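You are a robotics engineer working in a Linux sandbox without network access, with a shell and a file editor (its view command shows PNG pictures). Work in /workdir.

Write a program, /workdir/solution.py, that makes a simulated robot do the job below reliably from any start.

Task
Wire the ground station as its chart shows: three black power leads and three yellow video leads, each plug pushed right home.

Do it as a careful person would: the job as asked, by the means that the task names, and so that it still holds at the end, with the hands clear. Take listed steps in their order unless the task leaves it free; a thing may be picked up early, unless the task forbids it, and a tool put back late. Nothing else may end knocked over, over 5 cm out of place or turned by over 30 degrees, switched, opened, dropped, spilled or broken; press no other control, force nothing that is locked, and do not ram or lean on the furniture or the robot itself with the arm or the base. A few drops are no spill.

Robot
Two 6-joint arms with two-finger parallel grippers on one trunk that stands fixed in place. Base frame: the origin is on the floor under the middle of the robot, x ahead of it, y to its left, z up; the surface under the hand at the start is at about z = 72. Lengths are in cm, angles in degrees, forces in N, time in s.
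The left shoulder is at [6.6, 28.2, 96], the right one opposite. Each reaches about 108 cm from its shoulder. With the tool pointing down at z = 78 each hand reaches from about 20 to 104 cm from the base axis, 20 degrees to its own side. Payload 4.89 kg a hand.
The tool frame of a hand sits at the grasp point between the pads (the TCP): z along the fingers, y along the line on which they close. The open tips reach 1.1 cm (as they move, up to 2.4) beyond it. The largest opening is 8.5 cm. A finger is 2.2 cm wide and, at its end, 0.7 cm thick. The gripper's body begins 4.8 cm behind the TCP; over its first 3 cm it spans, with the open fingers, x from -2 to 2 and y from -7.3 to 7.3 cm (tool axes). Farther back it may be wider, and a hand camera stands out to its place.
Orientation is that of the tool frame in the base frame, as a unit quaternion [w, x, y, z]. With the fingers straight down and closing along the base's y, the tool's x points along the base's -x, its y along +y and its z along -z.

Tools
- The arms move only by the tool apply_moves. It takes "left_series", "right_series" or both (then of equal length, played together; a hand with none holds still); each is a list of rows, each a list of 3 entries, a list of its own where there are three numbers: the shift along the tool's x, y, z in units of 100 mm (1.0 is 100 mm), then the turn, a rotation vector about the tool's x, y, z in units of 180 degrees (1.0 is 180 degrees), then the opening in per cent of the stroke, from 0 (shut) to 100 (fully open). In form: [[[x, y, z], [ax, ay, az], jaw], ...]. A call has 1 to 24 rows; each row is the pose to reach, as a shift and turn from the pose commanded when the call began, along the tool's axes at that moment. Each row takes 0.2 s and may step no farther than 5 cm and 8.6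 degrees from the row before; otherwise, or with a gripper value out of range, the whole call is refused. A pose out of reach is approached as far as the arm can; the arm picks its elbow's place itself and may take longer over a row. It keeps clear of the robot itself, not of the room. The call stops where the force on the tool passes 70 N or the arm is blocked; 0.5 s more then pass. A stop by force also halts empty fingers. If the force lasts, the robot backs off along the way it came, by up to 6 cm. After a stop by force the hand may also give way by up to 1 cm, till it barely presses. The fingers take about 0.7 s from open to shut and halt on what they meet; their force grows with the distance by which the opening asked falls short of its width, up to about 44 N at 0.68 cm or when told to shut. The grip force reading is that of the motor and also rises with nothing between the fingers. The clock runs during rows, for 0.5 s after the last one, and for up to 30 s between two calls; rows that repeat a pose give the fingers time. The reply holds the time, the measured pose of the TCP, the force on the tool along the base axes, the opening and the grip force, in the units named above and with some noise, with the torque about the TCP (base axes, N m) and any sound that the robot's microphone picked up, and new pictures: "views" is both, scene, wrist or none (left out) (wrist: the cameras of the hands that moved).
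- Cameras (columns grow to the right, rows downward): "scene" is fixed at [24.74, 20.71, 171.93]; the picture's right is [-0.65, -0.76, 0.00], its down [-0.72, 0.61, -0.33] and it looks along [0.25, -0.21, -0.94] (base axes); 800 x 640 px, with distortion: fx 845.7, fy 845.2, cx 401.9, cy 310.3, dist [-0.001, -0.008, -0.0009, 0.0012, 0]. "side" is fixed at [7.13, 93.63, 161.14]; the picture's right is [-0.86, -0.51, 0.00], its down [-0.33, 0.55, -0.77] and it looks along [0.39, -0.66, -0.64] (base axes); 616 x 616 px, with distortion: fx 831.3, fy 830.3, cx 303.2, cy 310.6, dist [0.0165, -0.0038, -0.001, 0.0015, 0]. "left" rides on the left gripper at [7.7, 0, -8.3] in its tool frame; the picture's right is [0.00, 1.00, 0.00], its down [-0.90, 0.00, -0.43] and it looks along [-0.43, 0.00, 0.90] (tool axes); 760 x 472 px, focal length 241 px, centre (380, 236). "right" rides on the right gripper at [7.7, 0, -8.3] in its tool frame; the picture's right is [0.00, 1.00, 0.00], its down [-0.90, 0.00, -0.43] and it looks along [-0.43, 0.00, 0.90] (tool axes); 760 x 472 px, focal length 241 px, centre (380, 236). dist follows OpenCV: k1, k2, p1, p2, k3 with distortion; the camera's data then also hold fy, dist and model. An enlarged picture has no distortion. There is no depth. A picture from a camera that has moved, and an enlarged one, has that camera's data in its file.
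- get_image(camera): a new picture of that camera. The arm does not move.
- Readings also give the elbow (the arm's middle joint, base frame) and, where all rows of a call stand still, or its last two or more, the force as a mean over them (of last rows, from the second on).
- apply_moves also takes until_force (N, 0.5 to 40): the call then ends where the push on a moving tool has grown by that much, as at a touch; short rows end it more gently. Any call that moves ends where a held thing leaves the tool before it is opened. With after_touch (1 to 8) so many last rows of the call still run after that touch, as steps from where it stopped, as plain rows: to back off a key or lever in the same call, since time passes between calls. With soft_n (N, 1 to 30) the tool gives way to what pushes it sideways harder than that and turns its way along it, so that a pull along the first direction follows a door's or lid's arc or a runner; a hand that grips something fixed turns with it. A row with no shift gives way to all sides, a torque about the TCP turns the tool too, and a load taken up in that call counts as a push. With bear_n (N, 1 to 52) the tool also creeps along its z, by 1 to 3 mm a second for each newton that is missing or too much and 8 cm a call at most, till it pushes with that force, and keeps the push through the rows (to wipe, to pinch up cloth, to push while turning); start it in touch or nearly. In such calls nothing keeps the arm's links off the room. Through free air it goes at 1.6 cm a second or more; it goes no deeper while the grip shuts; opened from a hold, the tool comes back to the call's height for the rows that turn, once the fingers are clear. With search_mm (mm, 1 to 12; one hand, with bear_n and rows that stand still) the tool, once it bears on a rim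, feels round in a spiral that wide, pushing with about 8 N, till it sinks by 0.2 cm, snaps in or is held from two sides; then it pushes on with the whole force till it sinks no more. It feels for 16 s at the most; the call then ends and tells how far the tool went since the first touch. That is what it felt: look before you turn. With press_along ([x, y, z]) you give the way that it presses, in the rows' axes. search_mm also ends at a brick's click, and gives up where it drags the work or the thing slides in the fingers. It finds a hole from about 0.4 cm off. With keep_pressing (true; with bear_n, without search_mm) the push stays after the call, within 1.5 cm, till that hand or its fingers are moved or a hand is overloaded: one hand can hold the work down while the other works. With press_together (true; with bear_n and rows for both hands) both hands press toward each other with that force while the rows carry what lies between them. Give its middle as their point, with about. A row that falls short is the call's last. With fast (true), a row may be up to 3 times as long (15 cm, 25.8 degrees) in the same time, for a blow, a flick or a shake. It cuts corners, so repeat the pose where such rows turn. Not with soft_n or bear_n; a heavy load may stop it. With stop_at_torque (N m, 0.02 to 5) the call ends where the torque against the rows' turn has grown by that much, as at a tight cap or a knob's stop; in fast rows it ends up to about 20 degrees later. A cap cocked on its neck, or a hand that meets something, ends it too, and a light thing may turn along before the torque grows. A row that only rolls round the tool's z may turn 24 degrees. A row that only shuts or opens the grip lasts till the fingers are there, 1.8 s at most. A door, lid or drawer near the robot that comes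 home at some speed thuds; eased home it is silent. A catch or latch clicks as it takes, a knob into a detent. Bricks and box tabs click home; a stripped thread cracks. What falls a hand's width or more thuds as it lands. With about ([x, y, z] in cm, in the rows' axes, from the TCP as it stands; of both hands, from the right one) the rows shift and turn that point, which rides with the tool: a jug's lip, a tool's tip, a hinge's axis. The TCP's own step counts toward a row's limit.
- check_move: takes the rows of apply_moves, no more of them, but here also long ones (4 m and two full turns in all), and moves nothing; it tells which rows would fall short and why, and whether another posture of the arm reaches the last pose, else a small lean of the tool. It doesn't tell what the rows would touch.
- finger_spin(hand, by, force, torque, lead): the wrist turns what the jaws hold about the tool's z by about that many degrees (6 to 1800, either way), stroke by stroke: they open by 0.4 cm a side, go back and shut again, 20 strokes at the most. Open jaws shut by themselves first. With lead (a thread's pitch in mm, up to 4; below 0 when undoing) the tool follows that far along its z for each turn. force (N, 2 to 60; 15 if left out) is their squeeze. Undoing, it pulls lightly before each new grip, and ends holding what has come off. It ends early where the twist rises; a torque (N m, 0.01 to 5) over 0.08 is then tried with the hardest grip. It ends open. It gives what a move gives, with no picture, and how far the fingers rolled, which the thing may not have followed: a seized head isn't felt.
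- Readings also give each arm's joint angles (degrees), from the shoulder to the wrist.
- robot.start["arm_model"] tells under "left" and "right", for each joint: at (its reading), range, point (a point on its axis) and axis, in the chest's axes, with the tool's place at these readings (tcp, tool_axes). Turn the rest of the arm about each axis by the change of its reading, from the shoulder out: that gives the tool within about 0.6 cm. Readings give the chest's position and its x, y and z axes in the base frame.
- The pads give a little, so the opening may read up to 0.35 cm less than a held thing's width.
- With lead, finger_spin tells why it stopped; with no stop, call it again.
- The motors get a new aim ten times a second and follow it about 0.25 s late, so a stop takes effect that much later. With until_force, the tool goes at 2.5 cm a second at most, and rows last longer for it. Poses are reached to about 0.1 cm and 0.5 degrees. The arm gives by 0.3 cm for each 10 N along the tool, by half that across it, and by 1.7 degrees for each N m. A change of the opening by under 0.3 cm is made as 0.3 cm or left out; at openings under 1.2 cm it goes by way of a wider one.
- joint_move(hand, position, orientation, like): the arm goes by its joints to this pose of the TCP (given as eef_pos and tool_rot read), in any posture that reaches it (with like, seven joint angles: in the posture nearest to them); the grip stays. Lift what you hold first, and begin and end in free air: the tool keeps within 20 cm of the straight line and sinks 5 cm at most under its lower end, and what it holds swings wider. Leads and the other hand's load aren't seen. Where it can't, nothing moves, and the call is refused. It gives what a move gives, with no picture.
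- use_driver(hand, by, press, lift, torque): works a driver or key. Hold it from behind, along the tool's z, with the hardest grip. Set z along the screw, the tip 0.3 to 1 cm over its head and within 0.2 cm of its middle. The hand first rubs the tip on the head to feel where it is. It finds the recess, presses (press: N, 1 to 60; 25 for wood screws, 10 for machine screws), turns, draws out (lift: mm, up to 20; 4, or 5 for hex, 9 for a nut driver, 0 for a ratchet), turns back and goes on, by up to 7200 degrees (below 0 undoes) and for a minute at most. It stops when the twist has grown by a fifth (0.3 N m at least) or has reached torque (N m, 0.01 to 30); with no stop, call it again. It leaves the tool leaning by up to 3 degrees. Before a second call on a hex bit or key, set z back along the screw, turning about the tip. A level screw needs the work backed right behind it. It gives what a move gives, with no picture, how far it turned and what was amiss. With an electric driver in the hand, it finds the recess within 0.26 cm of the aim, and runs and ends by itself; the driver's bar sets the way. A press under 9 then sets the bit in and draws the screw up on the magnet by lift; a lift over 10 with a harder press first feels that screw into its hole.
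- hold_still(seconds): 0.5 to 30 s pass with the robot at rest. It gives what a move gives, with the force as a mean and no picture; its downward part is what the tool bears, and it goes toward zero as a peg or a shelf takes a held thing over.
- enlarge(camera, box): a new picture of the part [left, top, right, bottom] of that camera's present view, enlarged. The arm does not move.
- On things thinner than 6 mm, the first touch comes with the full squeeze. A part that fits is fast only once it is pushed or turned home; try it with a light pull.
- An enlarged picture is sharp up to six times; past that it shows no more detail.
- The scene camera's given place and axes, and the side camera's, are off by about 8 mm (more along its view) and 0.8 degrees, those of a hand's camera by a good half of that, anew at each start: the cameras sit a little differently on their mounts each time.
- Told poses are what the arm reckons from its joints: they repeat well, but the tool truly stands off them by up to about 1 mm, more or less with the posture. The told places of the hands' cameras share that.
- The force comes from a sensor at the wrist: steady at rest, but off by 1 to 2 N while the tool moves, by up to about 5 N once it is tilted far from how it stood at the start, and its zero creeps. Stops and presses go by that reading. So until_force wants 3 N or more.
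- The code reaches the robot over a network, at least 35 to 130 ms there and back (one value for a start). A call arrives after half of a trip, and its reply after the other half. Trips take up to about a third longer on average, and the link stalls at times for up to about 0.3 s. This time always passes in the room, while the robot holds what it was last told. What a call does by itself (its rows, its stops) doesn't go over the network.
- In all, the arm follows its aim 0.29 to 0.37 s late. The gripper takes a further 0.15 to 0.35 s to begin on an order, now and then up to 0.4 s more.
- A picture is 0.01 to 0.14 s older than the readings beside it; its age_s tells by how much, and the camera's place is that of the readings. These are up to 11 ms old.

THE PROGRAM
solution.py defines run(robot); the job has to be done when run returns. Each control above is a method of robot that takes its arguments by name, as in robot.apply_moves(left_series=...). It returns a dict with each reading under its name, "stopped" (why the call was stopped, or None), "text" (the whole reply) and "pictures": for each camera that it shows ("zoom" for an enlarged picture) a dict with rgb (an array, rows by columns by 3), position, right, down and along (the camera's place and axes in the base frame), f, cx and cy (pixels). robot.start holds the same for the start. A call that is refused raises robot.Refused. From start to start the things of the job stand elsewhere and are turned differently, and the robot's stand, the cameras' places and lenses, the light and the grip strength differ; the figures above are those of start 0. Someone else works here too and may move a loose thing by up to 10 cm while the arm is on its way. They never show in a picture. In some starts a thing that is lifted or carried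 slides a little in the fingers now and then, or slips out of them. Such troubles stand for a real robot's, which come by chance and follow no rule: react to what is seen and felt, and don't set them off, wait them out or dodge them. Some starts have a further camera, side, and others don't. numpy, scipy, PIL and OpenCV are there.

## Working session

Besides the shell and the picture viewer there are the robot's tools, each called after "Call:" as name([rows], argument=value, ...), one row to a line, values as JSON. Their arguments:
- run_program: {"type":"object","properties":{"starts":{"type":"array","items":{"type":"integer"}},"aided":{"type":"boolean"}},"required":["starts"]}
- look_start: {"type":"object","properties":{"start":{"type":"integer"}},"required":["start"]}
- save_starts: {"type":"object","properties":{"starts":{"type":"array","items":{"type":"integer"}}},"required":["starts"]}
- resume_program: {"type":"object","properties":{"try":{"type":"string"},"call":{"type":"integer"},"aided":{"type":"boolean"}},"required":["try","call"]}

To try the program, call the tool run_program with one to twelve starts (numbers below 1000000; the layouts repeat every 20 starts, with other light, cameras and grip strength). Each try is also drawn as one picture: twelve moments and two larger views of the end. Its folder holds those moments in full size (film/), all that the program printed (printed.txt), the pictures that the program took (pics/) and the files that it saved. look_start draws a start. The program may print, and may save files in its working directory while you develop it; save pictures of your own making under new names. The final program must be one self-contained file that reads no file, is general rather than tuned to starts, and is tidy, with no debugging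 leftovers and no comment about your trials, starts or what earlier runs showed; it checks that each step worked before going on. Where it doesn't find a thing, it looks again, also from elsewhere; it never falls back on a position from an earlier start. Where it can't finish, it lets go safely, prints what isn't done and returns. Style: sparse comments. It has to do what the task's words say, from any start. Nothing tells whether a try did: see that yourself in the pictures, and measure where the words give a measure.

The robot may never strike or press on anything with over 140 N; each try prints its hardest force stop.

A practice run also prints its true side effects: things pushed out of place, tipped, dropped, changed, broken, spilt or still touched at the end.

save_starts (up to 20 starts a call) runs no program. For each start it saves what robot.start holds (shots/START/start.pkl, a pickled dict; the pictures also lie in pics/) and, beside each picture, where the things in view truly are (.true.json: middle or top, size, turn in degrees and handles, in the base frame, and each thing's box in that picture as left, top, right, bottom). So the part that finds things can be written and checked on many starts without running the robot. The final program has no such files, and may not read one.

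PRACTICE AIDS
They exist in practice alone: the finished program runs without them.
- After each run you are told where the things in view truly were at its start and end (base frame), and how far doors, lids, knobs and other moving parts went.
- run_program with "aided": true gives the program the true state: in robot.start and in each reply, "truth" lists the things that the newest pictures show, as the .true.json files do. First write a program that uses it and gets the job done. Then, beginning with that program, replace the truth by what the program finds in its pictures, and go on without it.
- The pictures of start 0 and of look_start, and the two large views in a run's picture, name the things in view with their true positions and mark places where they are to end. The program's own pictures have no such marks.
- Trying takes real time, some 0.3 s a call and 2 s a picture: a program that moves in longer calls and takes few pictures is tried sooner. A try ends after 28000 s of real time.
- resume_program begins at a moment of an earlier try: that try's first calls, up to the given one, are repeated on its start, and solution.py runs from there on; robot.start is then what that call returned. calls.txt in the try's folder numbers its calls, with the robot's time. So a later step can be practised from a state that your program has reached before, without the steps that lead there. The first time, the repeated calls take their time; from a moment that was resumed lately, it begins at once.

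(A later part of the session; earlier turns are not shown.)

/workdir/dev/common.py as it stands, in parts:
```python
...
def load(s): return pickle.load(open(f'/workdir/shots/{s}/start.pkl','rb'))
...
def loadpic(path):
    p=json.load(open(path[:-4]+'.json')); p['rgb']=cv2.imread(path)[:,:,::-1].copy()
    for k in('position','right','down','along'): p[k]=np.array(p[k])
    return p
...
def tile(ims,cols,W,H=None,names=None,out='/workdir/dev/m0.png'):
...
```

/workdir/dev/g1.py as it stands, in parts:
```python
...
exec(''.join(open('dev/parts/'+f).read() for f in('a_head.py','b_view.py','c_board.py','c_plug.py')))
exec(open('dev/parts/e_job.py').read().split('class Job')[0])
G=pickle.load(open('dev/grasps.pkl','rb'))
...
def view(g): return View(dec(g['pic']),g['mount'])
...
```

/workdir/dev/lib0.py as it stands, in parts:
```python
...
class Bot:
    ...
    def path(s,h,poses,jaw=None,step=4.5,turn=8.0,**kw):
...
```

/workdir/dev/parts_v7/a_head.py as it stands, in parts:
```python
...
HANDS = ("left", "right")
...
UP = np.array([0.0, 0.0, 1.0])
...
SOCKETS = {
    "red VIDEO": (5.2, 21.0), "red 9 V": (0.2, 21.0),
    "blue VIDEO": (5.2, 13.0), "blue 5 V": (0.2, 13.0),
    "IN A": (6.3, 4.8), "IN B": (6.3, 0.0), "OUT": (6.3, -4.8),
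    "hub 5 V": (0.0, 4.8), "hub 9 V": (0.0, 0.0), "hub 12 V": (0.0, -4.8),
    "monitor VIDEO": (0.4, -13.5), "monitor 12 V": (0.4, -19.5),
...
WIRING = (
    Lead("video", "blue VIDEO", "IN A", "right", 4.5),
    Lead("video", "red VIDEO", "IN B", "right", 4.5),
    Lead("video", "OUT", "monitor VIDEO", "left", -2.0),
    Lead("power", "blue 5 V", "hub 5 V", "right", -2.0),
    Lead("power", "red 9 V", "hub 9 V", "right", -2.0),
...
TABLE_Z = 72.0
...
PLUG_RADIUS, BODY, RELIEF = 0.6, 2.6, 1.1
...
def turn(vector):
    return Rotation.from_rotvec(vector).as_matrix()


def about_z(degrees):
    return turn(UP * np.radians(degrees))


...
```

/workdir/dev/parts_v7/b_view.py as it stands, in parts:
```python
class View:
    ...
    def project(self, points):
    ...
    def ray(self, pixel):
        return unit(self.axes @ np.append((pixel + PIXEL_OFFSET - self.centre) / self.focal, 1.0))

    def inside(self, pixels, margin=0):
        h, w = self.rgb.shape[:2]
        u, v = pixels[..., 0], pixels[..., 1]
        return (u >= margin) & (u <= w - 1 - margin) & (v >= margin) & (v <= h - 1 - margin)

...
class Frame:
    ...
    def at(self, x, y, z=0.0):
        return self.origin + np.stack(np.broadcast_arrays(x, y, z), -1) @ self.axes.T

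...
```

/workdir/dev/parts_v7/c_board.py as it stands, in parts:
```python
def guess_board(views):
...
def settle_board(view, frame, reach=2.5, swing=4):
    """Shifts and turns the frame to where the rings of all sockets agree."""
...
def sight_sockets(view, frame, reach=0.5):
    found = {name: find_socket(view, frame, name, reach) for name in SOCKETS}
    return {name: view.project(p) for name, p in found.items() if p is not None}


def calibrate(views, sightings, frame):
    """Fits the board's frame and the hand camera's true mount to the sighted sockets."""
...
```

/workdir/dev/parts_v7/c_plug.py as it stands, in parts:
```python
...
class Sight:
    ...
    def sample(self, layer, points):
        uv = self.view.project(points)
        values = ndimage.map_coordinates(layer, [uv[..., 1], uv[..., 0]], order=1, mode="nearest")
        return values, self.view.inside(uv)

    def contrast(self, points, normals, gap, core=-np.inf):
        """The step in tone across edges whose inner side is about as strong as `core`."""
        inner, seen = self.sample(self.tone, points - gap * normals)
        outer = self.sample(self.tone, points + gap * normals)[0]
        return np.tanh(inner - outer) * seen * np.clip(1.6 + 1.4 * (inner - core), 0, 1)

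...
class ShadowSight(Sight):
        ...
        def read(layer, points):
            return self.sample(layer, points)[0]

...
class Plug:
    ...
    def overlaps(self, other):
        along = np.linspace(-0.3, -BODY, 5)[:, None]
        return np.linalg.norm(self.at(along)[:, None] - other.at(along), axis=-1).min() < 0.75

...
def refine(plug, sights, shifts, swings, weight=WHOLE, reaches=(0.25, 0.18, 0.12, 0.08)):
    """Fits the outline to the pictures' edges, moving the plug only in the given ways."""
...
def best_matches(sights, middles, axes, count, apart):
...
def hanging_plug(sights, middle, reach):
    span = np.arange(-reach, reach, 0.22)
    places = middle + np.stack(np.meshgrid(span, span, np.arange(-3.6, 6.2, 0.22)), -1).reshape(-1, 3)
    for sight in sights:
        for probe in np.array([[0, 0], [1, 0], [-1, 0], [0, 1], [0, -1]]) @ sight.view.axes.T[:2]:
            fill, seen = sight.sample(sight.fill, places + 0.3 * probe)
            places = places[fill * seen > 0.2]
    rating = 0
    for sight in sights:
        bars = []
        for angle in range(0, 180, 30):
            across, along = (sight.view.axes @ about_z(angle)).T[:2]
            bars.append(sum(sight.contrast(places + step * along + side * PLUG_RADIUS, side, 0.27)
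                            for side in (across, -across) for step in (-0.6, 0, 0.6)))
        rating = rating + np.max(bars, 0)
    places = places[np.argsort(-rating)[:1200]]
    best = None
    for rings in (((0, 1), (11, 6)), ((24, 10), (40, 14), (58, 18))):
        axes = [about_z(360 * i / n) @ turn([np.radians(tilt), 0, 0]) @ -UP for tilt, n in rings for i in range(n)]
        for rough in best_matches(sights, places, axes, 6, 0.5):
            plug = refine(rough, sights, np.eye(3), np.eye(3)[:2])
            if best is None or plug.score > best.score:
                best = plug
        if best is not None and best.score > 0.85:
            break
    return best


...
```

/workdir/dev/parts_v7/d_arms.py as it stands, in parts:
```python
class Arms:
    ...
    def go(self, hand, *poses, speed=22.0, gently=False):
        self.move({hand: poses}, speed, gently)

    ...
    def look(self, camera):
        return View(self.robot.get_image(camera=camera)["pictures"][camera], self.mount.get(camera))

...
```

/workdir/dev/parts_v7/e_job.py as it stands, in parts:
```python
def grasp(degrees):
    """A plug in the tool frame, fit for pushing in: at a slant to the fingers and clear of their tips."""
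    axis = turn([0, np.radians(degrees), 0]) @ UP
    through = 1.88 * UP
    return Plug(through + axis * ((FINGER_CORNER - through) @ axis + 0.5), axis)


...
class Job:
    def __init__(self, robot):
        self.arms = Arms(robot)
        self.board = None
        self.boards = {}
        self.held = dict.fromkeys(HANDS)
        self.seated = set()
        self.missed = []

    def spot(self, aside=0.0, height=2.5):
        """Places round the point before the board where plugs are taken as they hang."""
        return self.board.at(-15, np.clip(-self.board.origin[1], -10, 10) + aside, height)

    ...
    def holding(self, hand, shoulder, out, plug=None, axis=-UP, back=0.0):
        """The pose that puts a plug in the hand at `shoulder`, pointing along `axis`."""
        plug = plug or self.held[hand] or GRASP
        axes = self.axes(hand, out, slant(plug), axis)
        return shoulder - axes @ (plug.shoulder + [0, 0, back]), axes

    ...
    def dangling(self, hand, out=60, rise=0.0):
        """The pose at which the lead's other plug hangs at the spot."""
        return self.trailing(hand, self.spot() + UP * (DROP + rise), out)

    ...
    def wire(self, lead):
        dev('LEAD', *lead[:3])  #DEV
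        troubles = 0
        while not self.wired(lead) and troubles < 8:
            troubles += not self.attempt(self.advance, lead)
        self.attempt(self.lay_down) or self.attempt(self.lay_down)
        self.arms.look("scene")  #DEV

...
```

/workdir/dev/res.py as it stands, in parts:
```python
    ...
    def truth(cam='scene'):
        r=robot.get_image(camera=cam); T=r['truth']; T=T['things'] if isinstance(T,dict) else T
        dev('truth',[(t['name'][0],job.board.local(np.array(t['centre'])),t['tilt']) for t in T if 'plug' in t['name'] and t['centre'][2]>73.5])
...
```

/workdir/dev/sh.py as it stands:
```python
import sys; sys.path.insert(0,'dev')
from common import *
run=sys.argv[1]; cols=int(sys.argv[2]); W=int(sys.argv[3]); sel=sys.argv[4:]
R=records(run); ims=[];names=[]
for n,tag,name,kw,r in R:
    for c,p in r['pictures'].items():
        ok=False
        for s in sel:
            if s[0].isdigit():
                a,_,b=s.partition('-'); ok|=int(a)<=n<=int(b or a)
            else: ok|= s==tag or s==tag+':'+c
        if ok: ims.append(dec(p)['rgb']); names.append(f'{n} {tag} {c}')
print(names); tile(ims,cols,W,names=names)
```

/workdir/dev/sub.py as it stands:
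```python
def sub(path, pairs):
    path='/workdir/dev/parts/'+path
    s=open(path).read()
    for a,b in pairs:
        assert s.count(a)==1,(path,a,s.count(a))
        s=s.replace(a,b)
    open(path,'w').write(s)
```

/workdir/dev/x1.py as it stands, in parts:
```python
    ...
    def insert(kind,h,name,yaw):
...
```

View /workdir/dev/m0.png

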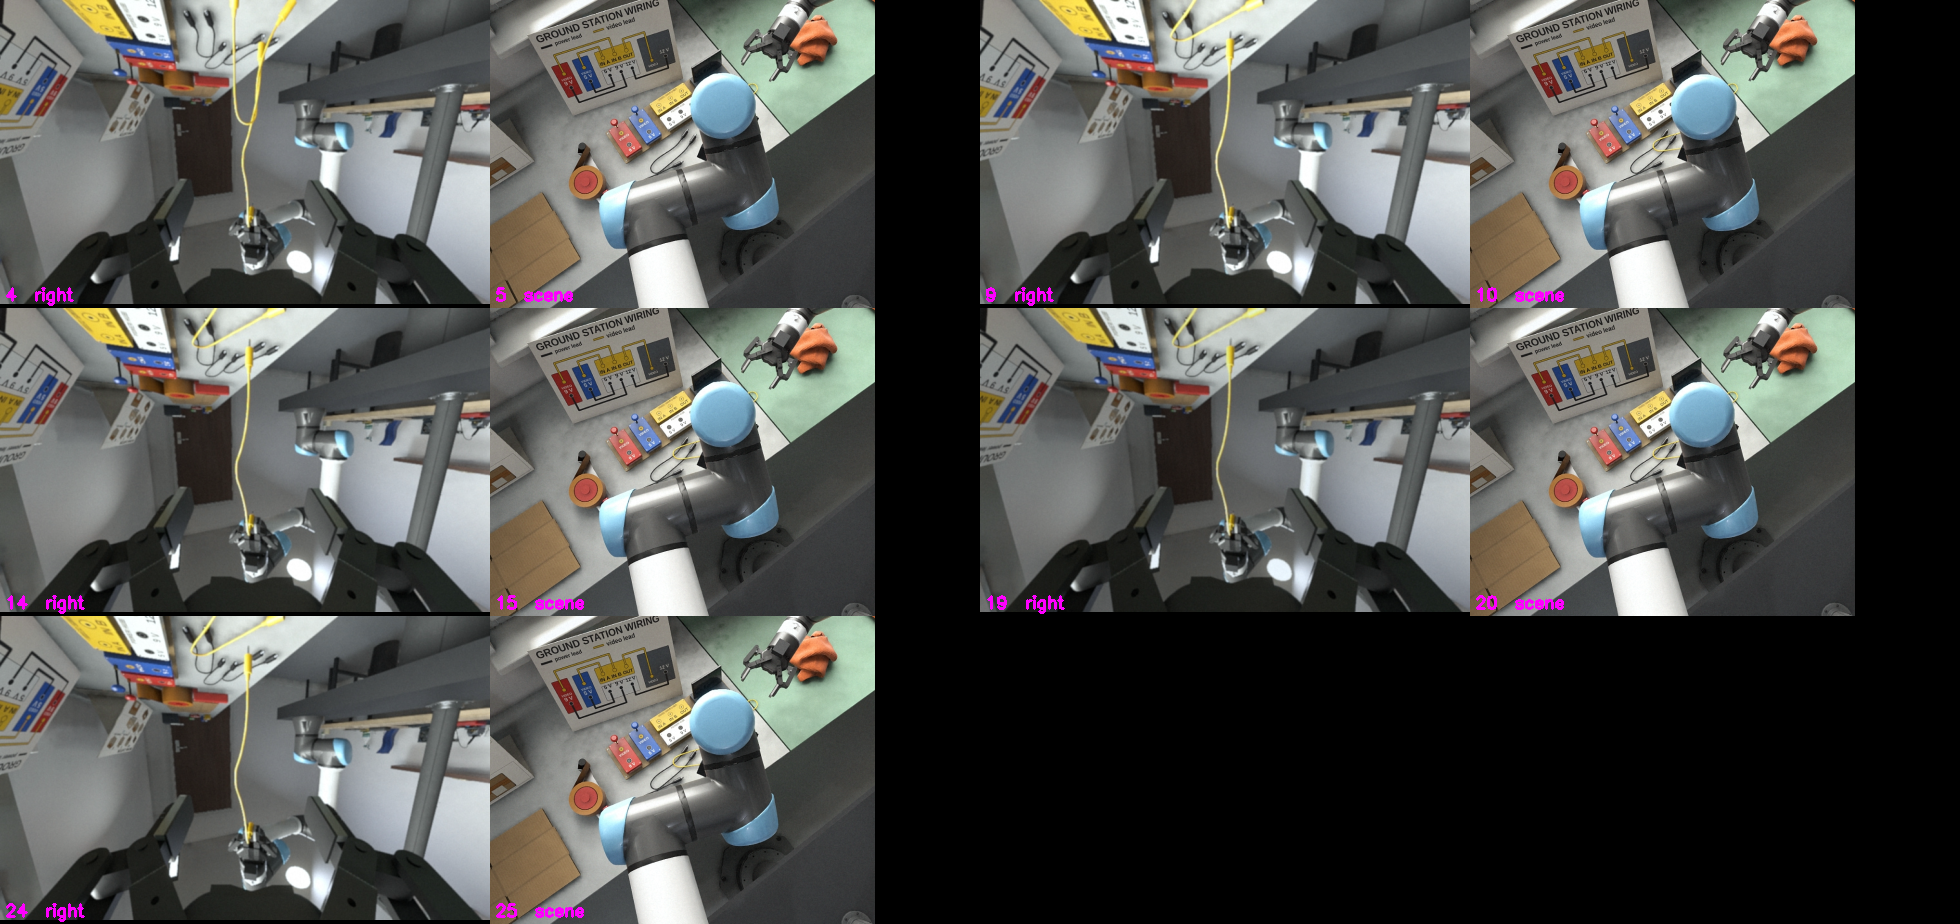

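```bash
cd /workdir/dev && python - <<'E'
from sub import sub
sub('e_job.py',[("""        self.missed = []
        arms.go(hand, self.dangling(hand), gently=True)
""","""        self.missed = []
        # A lead that it was threaded through stays propped against it until it is lifted right out.
        arms.go(hand, self.dangling(hand, rise=18), gently=True)
        arms.go(hand, self.dangling(hand), gently=True)
""")])
E
cd /workdir && cat > dev/snip.py <<'E'
def shots():
    arms.go('right', job.holding('right', job.spot(0,14), 110, grasp(75), back=16))
    arms.look('right'); truth('scene')
truth('scene')
arms.go('left', job.dangling('left', rise=18), gently=True)
truth('scene')
arms.go('left', job.dangling('left'), gently=True)
shots()
E
python dev/res2.py 033_start165565 dev/snip.py
cat > dev/scan.py <<'E'
import sys,glob,os; sys.path.insert(0,'dev')
from common import *
exec(''.join(open('dev/parts/'+f).read() for f in('a_head.py','b_view.py','c_board.py','c_plug.py')))
def cal_of(run):
    cache=f'dev/cal_{run}.pkl'
    if not os.path.exists(cache):
        d=f'runs/{run}/pics/'
        board=guess_board([View(loadpic(d+f'000_{c}.png')) for c in('scene',)+HANDS])[1]
        cal={'mount':{},'boards':{}}
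        for h in HANDS:
            views=[View(loadpic(f)) for f in sorted(glob.glob(d+f'*_{h}.png'))[1:7]]
            S=[sight_sockets(v,settle_board(v,board)) for v in views]
            keep=[i for i,s in enumerate(S) if len(s)>=4]
            board,m,mis=calibrate([views[i] for i in keep],[S[i] for i in keep],board)
            cal['mount'][h]=m; cal['boards'][h]=(board.origin,board.yaw)
        pickle.dump(cal,open(cache,'wb'))
    return pickle.load(open(cache,'rb'))
def triples(run):
    fs=sorted(glob.glob(f'runs/{run}/pics/*_zoom.json'),key=lambda f:int(os.path.basename(f).split('_')[0])); J=[json.load(open(f)) for f in fs]
    i=0
    while i+2<len(fs):
        t=J[i:i+3]
        if all(375<j['f']<530 and abs(j['f']-t[0]['f'])<5 and j['along'][2]>-0.85 for j in t):
            yield [f[:-5]+'.png' for f in fs[i:i+3]]; i+=3
        else: i+=1
def others(sights,plug,reach=9):
    span=np.arange(-reach,reach,0.3)
    places=np.stack(np.meshgrid(plug.middle[0]+span,plug.middle[1]+span,np.arange(73.6,plug.middle[2]+8,0.3)),-1).reshape(-1,3)
    d=places-plug.middle; places=places[(np.linalg.norm(d-np.outer(d@plug.axis,plug.axis),axis=1)>1.0)|(np.abs(d@plug.axis)>3)]
    for sight in sights:
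        for probe in np.array([[0, 0], [1, 0], [-1, 0], [0, 1], [0, -1]]) @ sight.view.axes.T[:2]:
            fill, seen = sight.sample(sight.fill, places + 0.3 * probe)
            places = places[fill * seen > 0.2]
    if not len(places): return None
    rating = 0
    for sight in sights:
        bars = []
        for angle in range(0, 180, 30):
            across, along = (sight.view.axes @ about_z(angle)).T[:2]
            bars.append(sum(sight.contrast(places + step * along + side * PLUG_RADIUS, side, 0.27) for side in (across, -across) for step in (-0.6, 0, 0.6)))
        rating = rating + np.max(bars, 0)
    places = places[np.argsort(-rating)[:300]]
    axes = [about_z(360 * i / n) @ turn([np.radians(tilt), 0, 0]) @ -UP for tilt, n in ((0,1),(20,8),(40,14),(58,18)) for i in range(n)]
    c=[refine(r, sights, np.eye(3), np.eye(3)[:2]) for r in best_matches(sights, places, axes, 4, 0.8)]
    c=[p for p in c if not p.overlaps(plug) and p.middle[2]>73.3]
    return max(c,key=lambda p:p.score) if c else None
if __name__=='__main__':
  for run in sorted(os.path.basename(r) for pre in sys.argv[1:] for r in glob.glob(f'runs/{pre}*')):
    try: cal=cal_of(run)
    except Exception as e: print(run,'nocal',e); continue
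    for fs in triples(run):
        P=[loadpic(f) for f in fs]; hand='right' if P[1]['along'][1]>0 else 'left'
        V=[View(p,cal['mount'][hand]) for p in P]
        A=0;b=0
        for v in V:
            r=v.ray(np.array([380.,236.])); M=np.eye(3)-np.outer(r,r); A=A+M; b=b+M@v.place
        mid=np.linalg.solve(A,b); best=None
        for kind in('video','power'):
            S=[Sight(v,kind) for v in V]; p=hanging_plug(S,mid,12*241.3/P[0]['f'])
            if p is not None and (best is None or p.score>best[0].score): best=(p,kind,S)
            if best and best[0].score>0.7: break
        if not best: print(run,fs[0][-12:-9],'none',flush=True); continue
        p,kind,S=best; o=[(others(S if k==kind else [Sight(v,k) for v in V],p),k) for k in ('video','power')]; o=[x for x in o if x[0] is not None]
        q,k=max(o,key=lambda x:x[0].score) if o else (None,None)
        print(run,fs[0][-12:-9],kind,'%.2f'%p.score,'other',*(('%.2f'%q.score,k,np.round(q.middle-p.middle,1),'z %.1f'%q.middle[2]) if q else (0,)),flush=True)
E
(nohup python dev/scan.py 033 032 028 > dev/scan1.txt 2>&1 &) ; sleep 60; cat dev/scan1.txt
```

```text
1284 /workdir/solution.py
028_start19946 067 video 0.98 other 0.42 power [-5.1  1.   5.8] z 85.1
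028_start19946 086 video 0.96 other 0.39 power [-2.7 -1.1  5.4] z 85.3
028_start19946 160 video 0.98 other 0.45 power [-5.   1.1  5.9] z 85.2
028_start19946 178 video 0.96 other 0.35 power [5.6 1.2 5.2] z 85.2
028_start19946 249 video 0.98 other 0.42 power [-4.3  9.2  5.8] z 85.0
028_start19946 266 video 0.99 other 0.36 power [-4.8 -0.3  5.2] z 85.0
028_start19946 334 power 0.95 other 0.36 power [4.6 0.5 5.7] z 85.0
028_start19946 351 power 0.95 other 0.39 power [-3.   1.5  4.9] z 85.1
028_start19946 424 power 0.95 other 0.34 power [-4.6 -4.4  5.7] z 85.0
028_start19946 440 power 0.98 other 0.36 power [-4.8  1.7  4.9] z 84.7
028_start19946 535 power 0.96 other 0.37 power [6.  0.5 6.1] z 85.4
028_start19946 551 power 0.98 other 0.41 power [-3.6  1.2  5.2] z 85.1
028_start19946 559 power 0.96 other 0.37 power [4.5 1.6 5.7] z 93.5
028_start255073 066 video 0.99 other 0.35 power [ 4.5 -2.   5.8] z 85.4
028_start255073 085 video 0.97 other 0.36 power [5.1 1.  5.1] z 85.1
028_start255073 163 video 0.99 other 0.39 power [ 4.9 -0.9  5.4] z 85.2
028_start255073 181 video 0.98 other 0.39 power [-2.7 -0.3  5. ] z 84.8
028_start255073 250 video 0.98 other 0.34 power [-4.9 -0.5  5.4] z 85.0
028_start255073 267 video 0.99 other 0.36 power [-3.2  0.9  4.9] z 84.9
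028_start255073 338 power 0.95 other 0.35 power [-4.4  0.8  5.6] z 84.8
028_start255073 355 power 0.95 other 0.35 power [ 6.8 -0.1  5.2] z 85.4
028_start255073 425 power 0.94 other 0.39 power [3.8 0.6 5.8] z 85.0
028_start255073 441 power 0.97 other 0.37 power [-3.3 -4.4  6. ] z 85.7
028_start255073 508 power 0.94 other 0.39 power [4.4 0.2 5.7] z 85.0
028_start255073 525 power 0.96 other 0.36 power [-4.5 -0.7  5.2] z 85.0
028_start31427 067 video 0.98 other 0.33 power [-4.5 -0.5  6.3] z 85.8
028_start31427 086 video 0.94 other 0.43 power [-3.9  1.4  5.1] z 85.1
028_start31427 160 video 0.99 other 0.37 power [4.2 0.1 7.1] z 86.5
028_start31427 178 video 0.97 other 0.39 power [ 8.   4.3 -2.8] z 77.3
028_start31427 246 video 0.99 other 0.35 power [ 4.1 -0.6  7.3] z 86.7
028_start31427 263 video 0.98 other 0.42 power [-3.4  0.6  5.1] z 85.1
028_start31427 332 power 0.92 other 0.38 power [-4.9  0.7  5.9] z 85.1
028_start31427 349 power 0.91 other 0.35 power [ 5.4 -0.5  6.4] z 86.6
028_start31427 422 power 0.94 other 0.40 power [-4.3  0.6  5.7] z 85.0
028_start31427 438 power 0.93 other 0.32 power [ 5.2 -0.9  6.6] z 86.9
028_start31427 504 power 0.93 other 0.39 power [4.2 1.1 5.8] z 85.1
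028_start31427 521 power 0.94 other 0.36 power [ 4.2 -0.7  6.2] z 86.1
028_start4099 067 video 0.93 other 0.36 power [ 4.2  1.9 -5.7] z 73.5
028_start4099 086 video 0.83 other 0.44 power [ 5.8 -1.   5.1] z 85.0
028_start4099 162 video 0.91 other 0.35 power [5.7 0.6 5.3] z 84.6
028_start4099 180 video 0.92 other 0.40 video [-8.7 -8.1 -6.5] z 73.5
```

Call:
resume_program(try="033_start165565", call=45, aided=true)

```text
start 165565: the program ran to its end; ended at 138 s after 8 calls; force stops 0; side effects: gs video2 b is still touched; picture: runs/035_start165565/film.png
truly, at the start (base frame, cm): power lead middle [50.7, 19.5, 72.3]; power plug middle [46.0, 9.8, 72.6], turned -20.0 degrees; power plug middle [49.5, 9.5, 72.6], turned -31.0 degrees; power lead middle [56.0, 26.1, 72.3]; power plug middle [53.0, 16.3, 72.7], turned 57.0 degrees; power plug middle [56.2, 15.7, 72.6], turned -29.0 degrees; power lead middle [60.0, 16.8, 72.2]; power plug middle [60.5, 6.2, 72.6], turned -121.0 degrees; power plug middle [63.6, 7.4, 72.6], turned 0.0 degrees; video lead middle [50.0, -14.7, 72.3]; video plug middle [45.5, -5.0, 72.6], turned 14.0 degrees; video plug middle [48.8, -4.2, 72.6], turned 16.0 degrees; video lead middle [50.4, -18.6, 72.5]; video plug middle [53.1, -8.0, 72.6], turned -16.0 degrees; video plug middle [57.8, -10.8, 72.6], turned -27.0 degrees; video lead middle [64.0, -17.6, 72.2]
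truly, at the end (base frame, cm): power lead middle [50.7, 19.5, 72.3]; power plug middle [46.0, 9.8, 72.6], turned -20.0 degrees; power plug middle [49.5, 9.5, 72.6], turned -31.0 degrees; power lead middle [56.0, 26.1, 72.3]; power plug middle [53.0, 16.3, 72.7], turned 57.0 degrees; power plug middle [56.2, 15.7, 72.6], turned -29.0 degrees; power lead middle [60.0, 16.8, 72.2]; power plug middle [60.5, 6.2, 72.6], turned -121.0 degrees; power plug middle [63.6, 7.4, 72.6], turned 0.0 degrees; video lead middle [58.7, 1.1, 72.4]; video plug middle [49.1, -3.1, 72.6], turned -61.0 degrees; video plug middle [48.8, -1.3, 72.7], turned 148.0 degrees; video lead middle [55.7, 0.4, 97.8]; video plug middle [55.1, -0.7, 79.2], turned -53.0 degrees; video plug middle [52.4, 5.1, 111.1], turned 96.0 degrees; video lead middle [64.0, -17.6, 72.2]
```

```bash
cd /workdir && sleep 240; wc -l dev/scan1.txt; pgrep -f scan.py; awk '$6>0.5 || $4<0.6 || NF<6' dev/scan1.txt
```

```text
388 dev/scan1.txt
10361
028_start530771 191 video 0.98 other 0.51 video [-8.4 -2.2 -6.2] z 73.9
028_start7162 178 video 0.97 other 0.51 power [4.8 0.1 5.2] z 85.3
032_start22118 098 video 0.94 other 0.54 video [ -0.6  -3.5 -14.9] z 73.3
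032_start7702 768 power 0.86 other 0.51 power [-1.6 -2.6 -5.7] z 73.6
033_start165565 070 video 0.93 other 0.97 video [ 5.5 -3.  -5. ] z 74.1
```

```bash
cd /workdir/dev && grep -n "def hanging_plug" -A6 parts/c_plug.py && grep -n "def take" -A26 parts/e_job.py; sleep 45; wc -l scan1.txt; pgrep -f scan.py; awk '$6>0.5 || $4<0.6 || NF<6' scan1.txt
```

```text
191:def hanging_plug(sights, middle, reach):
192-    span = np.arange(-reach, reach, 0.22)
193-    places = middle + np.stack(np.meshgrid(span, span, np.arange(-3.6, 6.2, 0.22)), -1).reshape(-1, 3)
194-    for sight in sights:
195-        for probe in np.array([[0, 0], [1, 0], [-1, 0], [0, 1], [0, -1]]) @ sight.view.axes.T[:2]:
196-            fill, seen = sight.sample(sight.fill, places + 0.3 * probe)
197-            places = places[fill * seen > 0.2]
303:    def take(self, hand, kind):
304-        guess, reach, lean, presented = Plug(self.spot(), -UP), 5.5, 36, False
305-        for attempt in range(6):
306-            sights, plug = self.watch(hand, kind, guess, reach)
307-            if plug is None or plug.score < 0.45:
308-                if plug is not None:
309-                    guess = Plug(guess.shoulder + (plug.middle - guess.middle) * [0.5, 0.5, 0.9], guess.axis)
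310-                if reach > 6 and not presented:
311-                    guess, presented = self.present(OTHER[hand], guess), True
312-                reach = 7.5
313-                continue
314-            if not presented and (angle_between(plug.axis, -UP) > 26 or self.toward(hand, plug) > 12):
315-                guess, presented = self.present(OTHER[hand], plug), True
316-                continue
317-            steady = min(s.score(plug.shoulder, plug.axis)[0] for s in sights) > 0.5
318-            if steady or attempt:
319-                if self.close_on(hand, kind, plug, sights, self.grasp_for(hand, plug, lean=lean)):
320-                    return
321-                lean = 44
322-        self.stretch_out(OTHER[hand])
323-        raise Trouble("the hanging plug could not be taken")
324-
325-    def close_on(self, hand, kind, plug, sights, hold):
326-        arms = self.arms
327-        arms.go(hand, *(self.holding(hand, plug.shoulder, 60, hold, plug.axis, back) for back in (4, 0)), speed=12)
328-        near = Sight(arms.zoom(hand, plug.middle, 4), kind)
329-        now = refine(plug, [near], near.view.axes.T[:2], [], reaches=(0.4, 0.25, 0.12))
435 scan1.txt
10361
028_start530771 191 video 0.98 other 0.51 video [-8.4 -2.2 -6.2] z 73.9
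028_start7162 178 video 0.97 other 0.51 power [4.8 0.1 5.2] z 85.3
032_start22118 098 video 0.94 other 0.54 video [ -0.6  -3.5 -14.9] z 73.3
032_start7702 768 power 0.86 other 0.51 power [-1.6 -2.6 -5.7] z 73.6
033_start165565 070 video 0.93 other 0.97 video [ 5.5 -3.  -5. ] z 74.1
033_start86311 192 video 0.96 other 0.54 video [-9.4 -2.1 -7. ] z 73.3
```

```bash
cd /workdir/dev && python - <<'E'
from sub import sub
sub('c_plug.py',[("""def hanging_plug(sights, middle, reach):
    span = np.arange(-reach, reach, 0.22)
    places = middle + np.stack(np.meshgrid(span, span, np.arange(-3.6, 6.2, 0.22)), -1).reshape(-1, 3)
""","""def hanging_plug(sights, middle, reach, besides=None):
    def eligible(points):
        aside = np.inf if besides is None else np.linalg.norm(np.cross(points - besides.middle, besides.axis), axis=-1)
        return (points[..., 2] > TABLE_Z + 1.3) & (aside > 1.0)

    span = np.arange(-reach, reach, 0.22)
    places = middle + np.stack(np.meshgrid(span, span, np.arange(-3.6, 6.2, 0.22)), -1).reshape(-1, 3)
    places = places[eligible(places)]
"""),("""            if best is None or plug.score > best.score:
                best = plug
        if best is not None and best.score > 0.85:
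            break
    return best
""","""            if eligible(plug.middle) and (best is None or plug.score > best.score):
                best = plug
        if best is not None and best.score > 0.85:
            break
    return best


def tangled(sights, plug):
    \"\"\"Whether a plug of another lead has come up beside this one.\"\"\"
    other = hanging_plug(sights, plug.middle - 2 * UP, 8, plug)
    return other is not None and other.score > 0.75
""")])
sub('e_job.py',[("""                reach = 7.5
                continue
""","""                reach = 7.5
                continue
            if tangled(sights, plug):
                break
""")])
E
cd /workdir && cat > dev/scan2.py <<'E'
import sys,time; sys.argv,args=sys.argv[:1],sys.argv[1:]
src=open('dev/scan.py').read(); exec(src[:src.index("if __name__")])
for run in sorted(os.path.basename(r) for pre in args for r in glob.glob(f'runs/{pre}*')):
    try: cal=cal_of(run)
    except Exception as e: print(run,'nocal',e); continue
    for fs in triples(run):
        P=[loadpic(f) for f in fs]; hand='right' if P[1]['along'][1]>0 else 'left'
        V=[View(p,cal['mount'][hand]) for p in P]
        A=0;b=0
        for v in V:
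            r=v.ray(np.array([380.,236.])); M=np.eye(3)-np.outer(r,r); A=A+M; b=b+M@v.place
        mid=np.linalg.solve(A,b); best=None
        for kind in('video','power'):
            S=[Sight(v,kind) for v in V]; p=hanging_plug(S,mid,12*241.3/P[0]['f'])
            if p is not None and (best is None or p.score>best[0].score): best=(p,kind,S)
            if best and best[0].score>0.7: break
        if not best: print(run,fs[0][-12:-9],'none',flush=True); continue
        p,kind,S=best; t=time.time(); q=hanging_plug(S,p.middle-2*UP,8,p); t=time.time()-t
        print(run,fs[0][-12:-9],kind,'%.2f'%p.score,'other',*(('%.2f'%q.score,np.round(q.middle-p.middle,1),'z %.1f'%q.middle[2]) if q else (0,)),'t %.1f'%t,flush=True)
E
(nohup python dev/scan2.py 033 027 025 > dev/scan2.txt 2>&1 &); (nohup python dev/scan2.py 023 020 015 > dev/scan3.txt 2>&1 &)
cat > dev/snip.py <<'E'
arms.go('left', job.dangling('left'), gently=True)
job.wire(WIRING[0]); truth()
job.wire(WIRING[1]); truth()
job.wire(WIRING[2]); truth()
E
python dev/res2.py 033_start165565 dev/snip.py
```

```text
1297 /workdir/solution.py
```

Call:
resume_program(try="033_start165565", call=47, aided=true)

```text
start 165565: the program ran to its end; ended at 860 s after 300 calls; force stops 0; side effects: none; picture: runs/036_start165565/film.png
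truly, at the start (base frame, cm): power lead middle [50.7, 19.5, 72.3]; power plug middle [46.0, 9.8, 72.6], turned -20.0 degrees; power plug middle [49.5, 9.5, 72.6], turned -31.0 degrees; power lead middle [56.0, 26.1, 72.3]; power plug middle [53.0, 16.3, 72.7], turned 57.0 degrees; power plug middle [56.2, 15.7, 72.6], turned -29.0 degrees; power lead middle [60.0, 16.8, 72.2]; power plug middle [60.5, 6.2, 72.6], turned -121.0 degrees; power plug middle [63.6, 7.4, 72.6], turned 0.0 degrees; video lead middle [50.0, -14.7, 72.3]; video plug middle [45.5, -5.0, 72.6], turned 14.0 degrees; video plug middle [48.8, -4.2, 72.6], turned 16.0 degrees; video lead middle [50.4, -18.6, 72.5]; video plug middle [53.1, -8.0, 72.6], turned -16.0 degrees; video plug middle [57.8, -10.8, 72.6], turned -27.0 degrees; video lead middle [64.0, -17.6, 72.2]
truly, at the end (base frame, cm): power lead middle [50.6, 19.5, 72.3]; power plug middle [46.0, 9.8, 72.6], turned -20.0 degrees; power plug middle [49.5, 9.5, 72.6], turned -23.0 degrees; power lead middle [56.0, 26.1, 72.3]; power plug middle [52.7, 16.3, 72.6], turned 7.0 degrees; power plug middle [56.3, 15.6, 72.6], turned -31.0 degrees; power lead middle [60.0, 16.8, 72.2]; power plug middle [60.5, 6.2, 72.6], turned -153.0 degrees; power plug middle [63.6, 7.4, 72.6], turned 4.0 degrees; video lead middle [80.9, 13.2, 84.5]; video plug middle [75.6, 17.5, 76.6], turned 59.0 degrees; video plug middle [76.7, 9.3, 76.6], turned -68.0 degrees; video lead middle [81.1, 15.5, 80.8]; video plug middle [76.7, 4.5, 76.6], turned -104.0 degrees; video plug middle [75.6, 25.5, 76.6], turned 156.0 degrees; video lead middle [69.9, -1.8, 83.4]
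advance: the hanging plug could not be taken
```

```bash
cd /workdir; cut -c1-200 runs/036_start165565/log.txt | head -30; wc -l dev/scan2.txt dev/scan3.txt; pgrep -f scan2.py; cat dev/scan2.txt dev/scan3.txt | awk '$6>0.5 || $4<0.6 || NF<6'; cat dev/scan2.txt dev/scan3.txt | awk '{print $NF}' | sort -n | tail -3; python dev/sh.py 036 4 490 watch choose_plug 2>&1 | cut -c1-600
```

```text
   1 t=  136 r=  23 LEAD video blue VIDEO IN A
  10 t=  156 r=  64 hanging right [-17.76 -3.69 2.20] [-0.09 0.08 -0.99] (0.93, 0.92, 0.94)
  17 t=  179 r= 117 TROUBLE advance the hanging plug could not be taken
  21 t=  189 r= 133 table ((1.00, 0.87, [-17.07 -9.36]), (0.97, 0.91, [-13.33 -8.26]), (0.88, 0.81, [-8.12 -12.04]), (0.80, 0.91, [-14.60 14.48]))
  23 t=  192 r= 139 table ((1.00, 0.96, [-17.05 -9.34]), (0.92, 0.97, [-13.18 -8.23]), (0.55, 0.91, [-11.84 -5.93]))
  27 t=  198 r= 150 pinched left [-17.02 -9.16 -2.87] 1.25
  45 t=  263 r= 303 hanging right [-13.88 -4.41 2.61] [0.10 0.04 -0.99] (0.98, 0.81, 0.94)
  47 t=  265 r= 305 close slant 31.02 toward -4.98 [0.91] [0.01 -0.03 -0.04] 0.91
  50 t=  268 r= 308 grasp right [-0.02 -0.08 -0.03] 0.99 1.20
  61 t=  288 r= 352 hanging left [-14.73 -4.75 3.07] [-0.08 0.04 -1.00] (0.98, 0.98, 0.86)
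  63 t=  290 r= 358 close slant 40.32 toward 4.32 [0.81] [-0.02 -0.00 -0.02] 0.85
  66 t=  293 r= 365 grasp left [0.01 0.09 0.02] 0.63 1.25
  72 t=  308 r= 418 grasp right [-0.04 -0.10 -0.07] 0.96 1.20
  72 t=  308 r= 418 socket IN A [0.04 -0.04 0.00]
  75 t=  316 r= 446    [seat] stopped in row 2 (right hand): the force on the tool changed by as much as was asked; the commanded pose now l
  76 t=  317 r= 449    [seat] stopped in row 2 (right hand): the force on the tool changed by as much as was asked; the commanded pose now l
  77 t=  318 r= 451    [seat] stopped in row 2 (right hand): the force on the tool changed by as much as was asked; the commanded pose now l
  78 t=  319 r= 453    [seat] stopped in row 2 (right hand): the force on the tool changed by as much as was asked; the commanded pose now l
  78 t=  319 r= 453 search -0.00
  79 t=  323 r= 467    [seat] the right tool went since the first touch: [-0.16, -0.08, -1.46] | heard: snap | stopped in row 6 (right hand): it sank and bears again, or is held from two sides
  79 t=  323 r= 467 pushed [-0.03 0.01 -0.09] True
  82 t=  326 r= 476 gap IN A -0.02
  90 t=  354 r= 544 grasp left [0.02 0.03 0.02] 0.94 1.25
  90 t=  354 r= 544 socket blue VIDEO [0.02 -0.03 0.00]
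  93 t=  362 r= 570    [seat] stopped in row 2 (left hand): the force on the tool changed by as much as was asked; the commanded pose now li
  94 t=  364 r= 574    [seat] stopped in row 2 (left hand): the force on the tool changed by as much as was asked; the commanded pose now li
  95 t=  365 r= 579    [seat] stopped in row 2 (left hand): the force on the tool changed by as much as was asked; the commanded pose now li
  96 t=  367 r= 584    [seat] heard: snap
  97 t=  368 r= 587 pushed [0.06 -0.01 -0.07] True
 100 t=  371 r= 595 gap blue VIDEO -0.04
  434 dev/scan2.txt
  491 dev/scan3.txt
  925 total
025_start111 184 video 0.98 other 0.52 [-8.6 -2.  -5.9] z 74.0 t 0.2
027_start231 181 video 0.95 other 0.51 [-8.3 -1.8 -6.4] z 73.9 t 0.6
033_start165565 070 video 0.93 other 0.87 [ 5.4 -2.9 -5.1] z 73.9 t 0.2
015_start16 725 power 0.36 other 0.39 [0.7 0.7 0.3] z 85.2 t 2.1
015_start16 733 power 0.36 other 0.40 [-3.9 -4.6  2.5] z 88.2 t 2.2
015_start16 749 power 0.54 other 0.30 [ 0.4 -0.5 -1. ] z 78.3 t 0.2
015_start19 628 power 0.54 other 0.35 [-1.4  7.3  4.3] z 84.7 t 2.2
015_start19 635 power 0.58 other 0.37 [-1.5  7.1  4.2] z 84.6 t 1.7
015_start19 734 power 0.88 other 0.54 [-1.2  4.6  3.9] z 85.1 t 2.1
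015_start24 083 video 0.96 other 0.52 [ 2.3 -0.9 -6.5] z 73.5 t 1.2
020_start5 082 video 0.97 other 0.53 [ 5.4 -1.  -2.7] z 77.2 t 0.5
023_start37 711 power 0.48 other 0.44 [ 2.1 -4.  -0.9] z 83.5 t 2.0
023_start37 718 power 0.48 other 0.37 [-0.6 -6.  -0.8] z 83.5 t 2.0
023_start37 726 power 0.42 other 0.44 [ 7.8 -8.5 -1.6] z 88.7 t 2.4
023_start37 734 power 0.45 other 0.41 [ 7.7 -8.8 -1.3] z 88.7 t 2.1
023_start37 741 power 0.43 other 0.48 [ 4.9 -8.  -3.8] z 86.4 t 2.1
023_start37 771 power 0.38 other 0.45 [ 6.9 -1.2 -4.7] z 80.5 t 2.1
023_start37 778 power 0.41 other 0.38 [6.3 2.  3. ] z 87.2 t 2.2
023_start37 786 power 0.41 other 0.40 [6.8 2.4 4. ] z 93.9 t 2.1
023_start37 793 power 0.43 other 0.38 [6.8 2.3 4. ] z 93.9 t 2.1
023_start37 800 power 0.41 other 0.38 [6.3 4.8 2.5] z 92.5 t 2.1
023_start37 833 power 0.42 other 0.35 [ 6.  -4.3  2.4] z 85.8 t 2.0
023_start37 840 power 0.40 other 0.39 [ 7.5 -1.1  4. ] z 87.2 t 1.9
023_start37 848 power 0.35 other 0.40 [7.1 1.5 3.7] z 92.8 t 2.2
023_start37 856 power 0.35 other 0.38 [-6.8 -0.4 -0.4] z 90.6 t 2.6
023_start37 863 power 0.37 other 0.38 [-6.7 -0.7 -0.2] z 90.6 t 2.5
023_start37 899 power 0.42 other 0.36 [-0.8 -2.3  1.3] z 85.2 t 1.9
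023_start37 906 power 0.41 other 0.41 [7.4 4.1 3.6] z 87.5 t 2.2
023_start37 914 power 0.37 other 0.37 [-6.6  1.8  0.7] z 90.6 t 2.4
023_start37 921 power 0.36 other 0.38 [-6.4  2.   0.7] z 90.6 t 2.5
023_start37 928 power 0.38 other 0.37 [-6.5  1.7  0.8] z 90.7 t 2.5
023_start37 962 power 0.50 other 0.39 [ 7.2 -0.1  1.6] z 85.2 t 2.1
8.6
9.1
9.5
['6 watch zoom', '8 watch zoom', '10 watch zoom', '21 choose_plug zoom', '41 watch zoom', '43 watch zoom', '45 watch zoom', '57 watch zoom', '59 watch zoom', '61 watch zoom', '110 choose_plug zoom', '132 watch zoom', '134 watch zoom', '136 watch zoom', '140 watch zoom', '142 watch zoom', '144 watch zoom', '156 watch zoom', '158 watch zoom', '160 watch zoom', '205 choose_plug zoom', '227 watch zoom', '229 watch zoom', '231 watch zoom', '243 watch zoom', '245 watch zoom', '247 watch zoom']
```

View /workdir/runs/036_start165565/film.png

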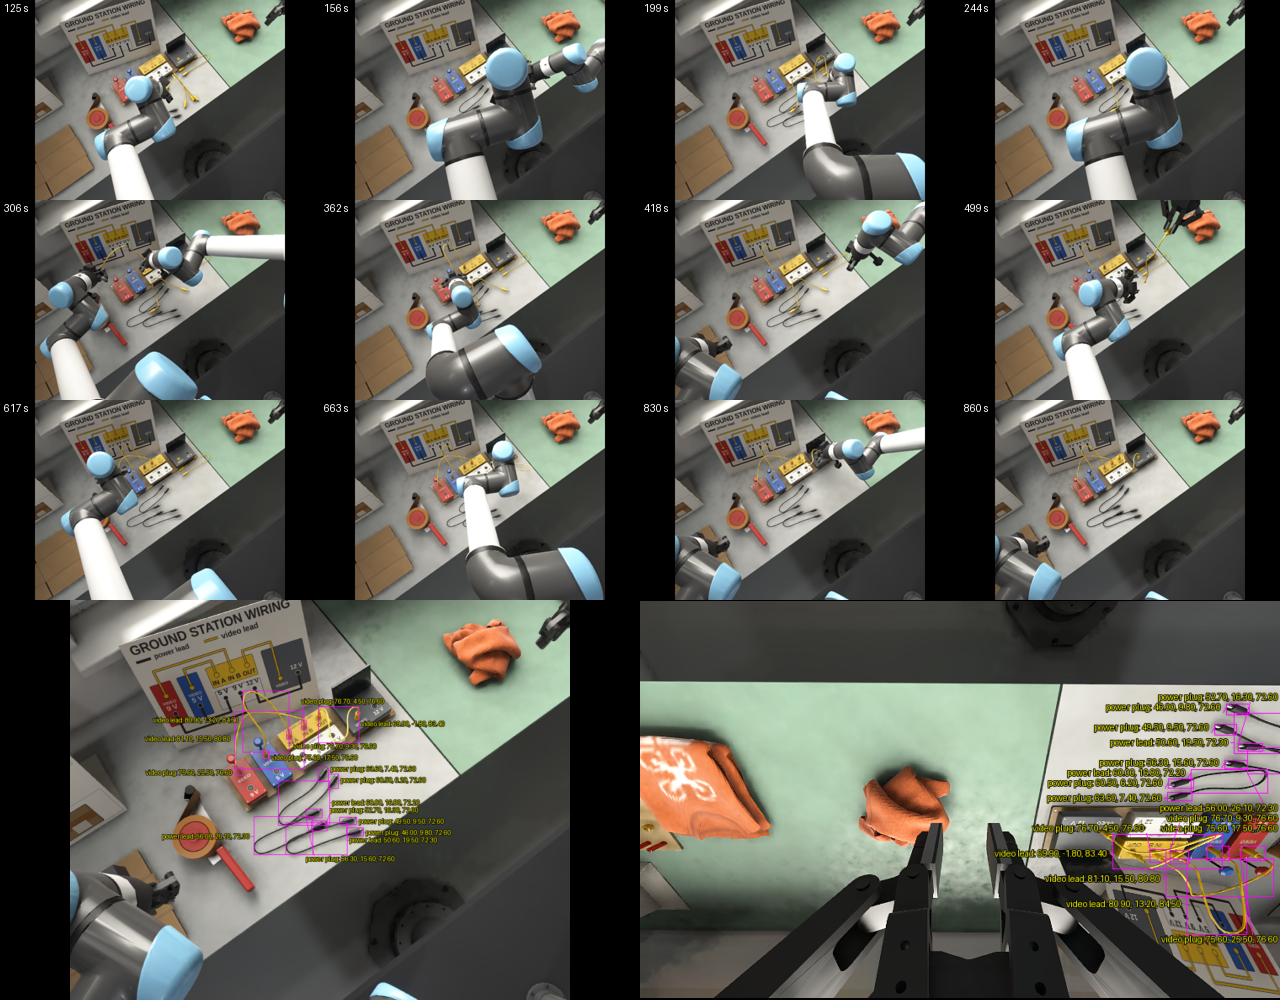

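```bash
cd /workdir/dev && python - <<'E'
from sub import sub
sub('c_plug.py',[("other.score > 0.75","other.score > 0.7")])
sub('e_job.py',[("self.dangling(hand, rise=18)","self.dangling(hand, rise=15)"),
("# A lead that it was threaded through stays propped against it until it is lifted right out.","# It may be threaded through another lead's loop, which falls away only once it is lifted right out.")])
E
cd /workdir && dev/build.sh final && awk 'length($0)>120' solution.py; diff dev/final_v2.py solution.py; cat dev/scan2.txt | awk '{print $NF}' | sort -n | awk '{a[NR]=$1} END {print a[int(NR/2)], a[int(NR*0.9)], a[NR]}'
cat > dev/chk.py <<'E'
import sys,glob; sys.path.insert(0,'dev')
from common import *
exec(''.join(open('dev/parts/'+f).read() for f in('a_head.py','b_view.py','c_board.py','c_plug.py')))
run=sys.argv[1]; R=eval(sys.argv[2])
ims=[];names=[];ends=[]
for s,(x,y,k) in R.items():
    B=Frame([x,y,75.4],0); pics=sorted(glob.glob(f'runs/{run}_start{s}/pics/*_zoom.png'))
    for nm in WIRING[k][1:3]:
        p=B.at(*SOCKETS[nm]); best=None
        for f in pics[::-1]:
            j=json.load(open(f[:-4]+'.json')); v=View({**j,'rgb':np.zeros((472,760,3))})
            if np.linalg.norm(v.place-p)<30 and (p-v.place)@v.axes[:,2]>3 and v.inside(v.project(np.array([p,p+2.6*UP])),25).all() and v.project(p)[1]<400: best=f; break
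        v=View(loadpic(best)); u=v.project(p+1.3*UP).astype(int); w=int(v.focal[0]*3.2/np.linalg.norm(v.place-p))
        im=v.rgb.copy()
        ims.append(cv2.resize(im[max(u[1]-w,0):u[1]+w,max(u[0]-w,0):u[0]+w],(300,300),interpolation=cv2.INTER_CUBIC)); names.append(f'{s} {nm} {best[-12:-9]}/{pics[-1][-12:-9]}')
    ends.append(cv2.imread(sorted(glob.glob(f'runs/{run}_start{s}/film/*'))[-1])[:,:,::-1])
tile(ims,6,300,300,names=names); tile(ends,4,500,400,names=list(R),out='dev/m1.png')
E
python dev/chk.py 033 "{41021:(65.4,-.5,2),52343:(55.4,-10.5,2),63664:(55.4,4.5,1),74990:(65.4,-.5,2),86311:(55.4,-.5,0),97634:(65.4,-10.5,2),108955:(65.4,-.5,2),120276:(55.4,-5.5,2),131599:(70.4,-.5,2),142926:(60.4,9.5,1),154242:(70.4,-.5,1)}"
```

```text
1246 /workdir/solution.py
472c472,476
< def hanging_plug(sights, middle, reach):
---
> def hanging_plug(sights, middle, reach, besides=None):
>     def eligible(points):
>         aside = np.inf if besides is None else np.linalg.norm(np.cross(points - besides.middle, besides.axis), axis=-1)
>         return (points[..., 2] > TABLE_Z + 1.3) & (aside > 1.0)
> 
474a479
>     places = places[eligible(places)]
493c498
<             if best is None or plug.score > best.score:
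---
>             if eligible(plug.middle) and (best is None or plug.score > best.score):
499a505,510
> def tangled(sights, plug):
>     """Whether a plug of another lead has come up beside this one."""
>     other = hanging_plug(sights, plug.middle - 2 * UP, 8, plug)
>     return other is not None and other.score > 0.7
> 
> 
932a944,945
>         # It may be threaded through another lead's loop, which falls away only once it is lifted right out.
>         arms.go(hand, self.dangling(hand, rise=15), gently=True)
1004a1018,1019
>             if tangled(sights, plug):
>                 break
0.2 2.1 2.9
```

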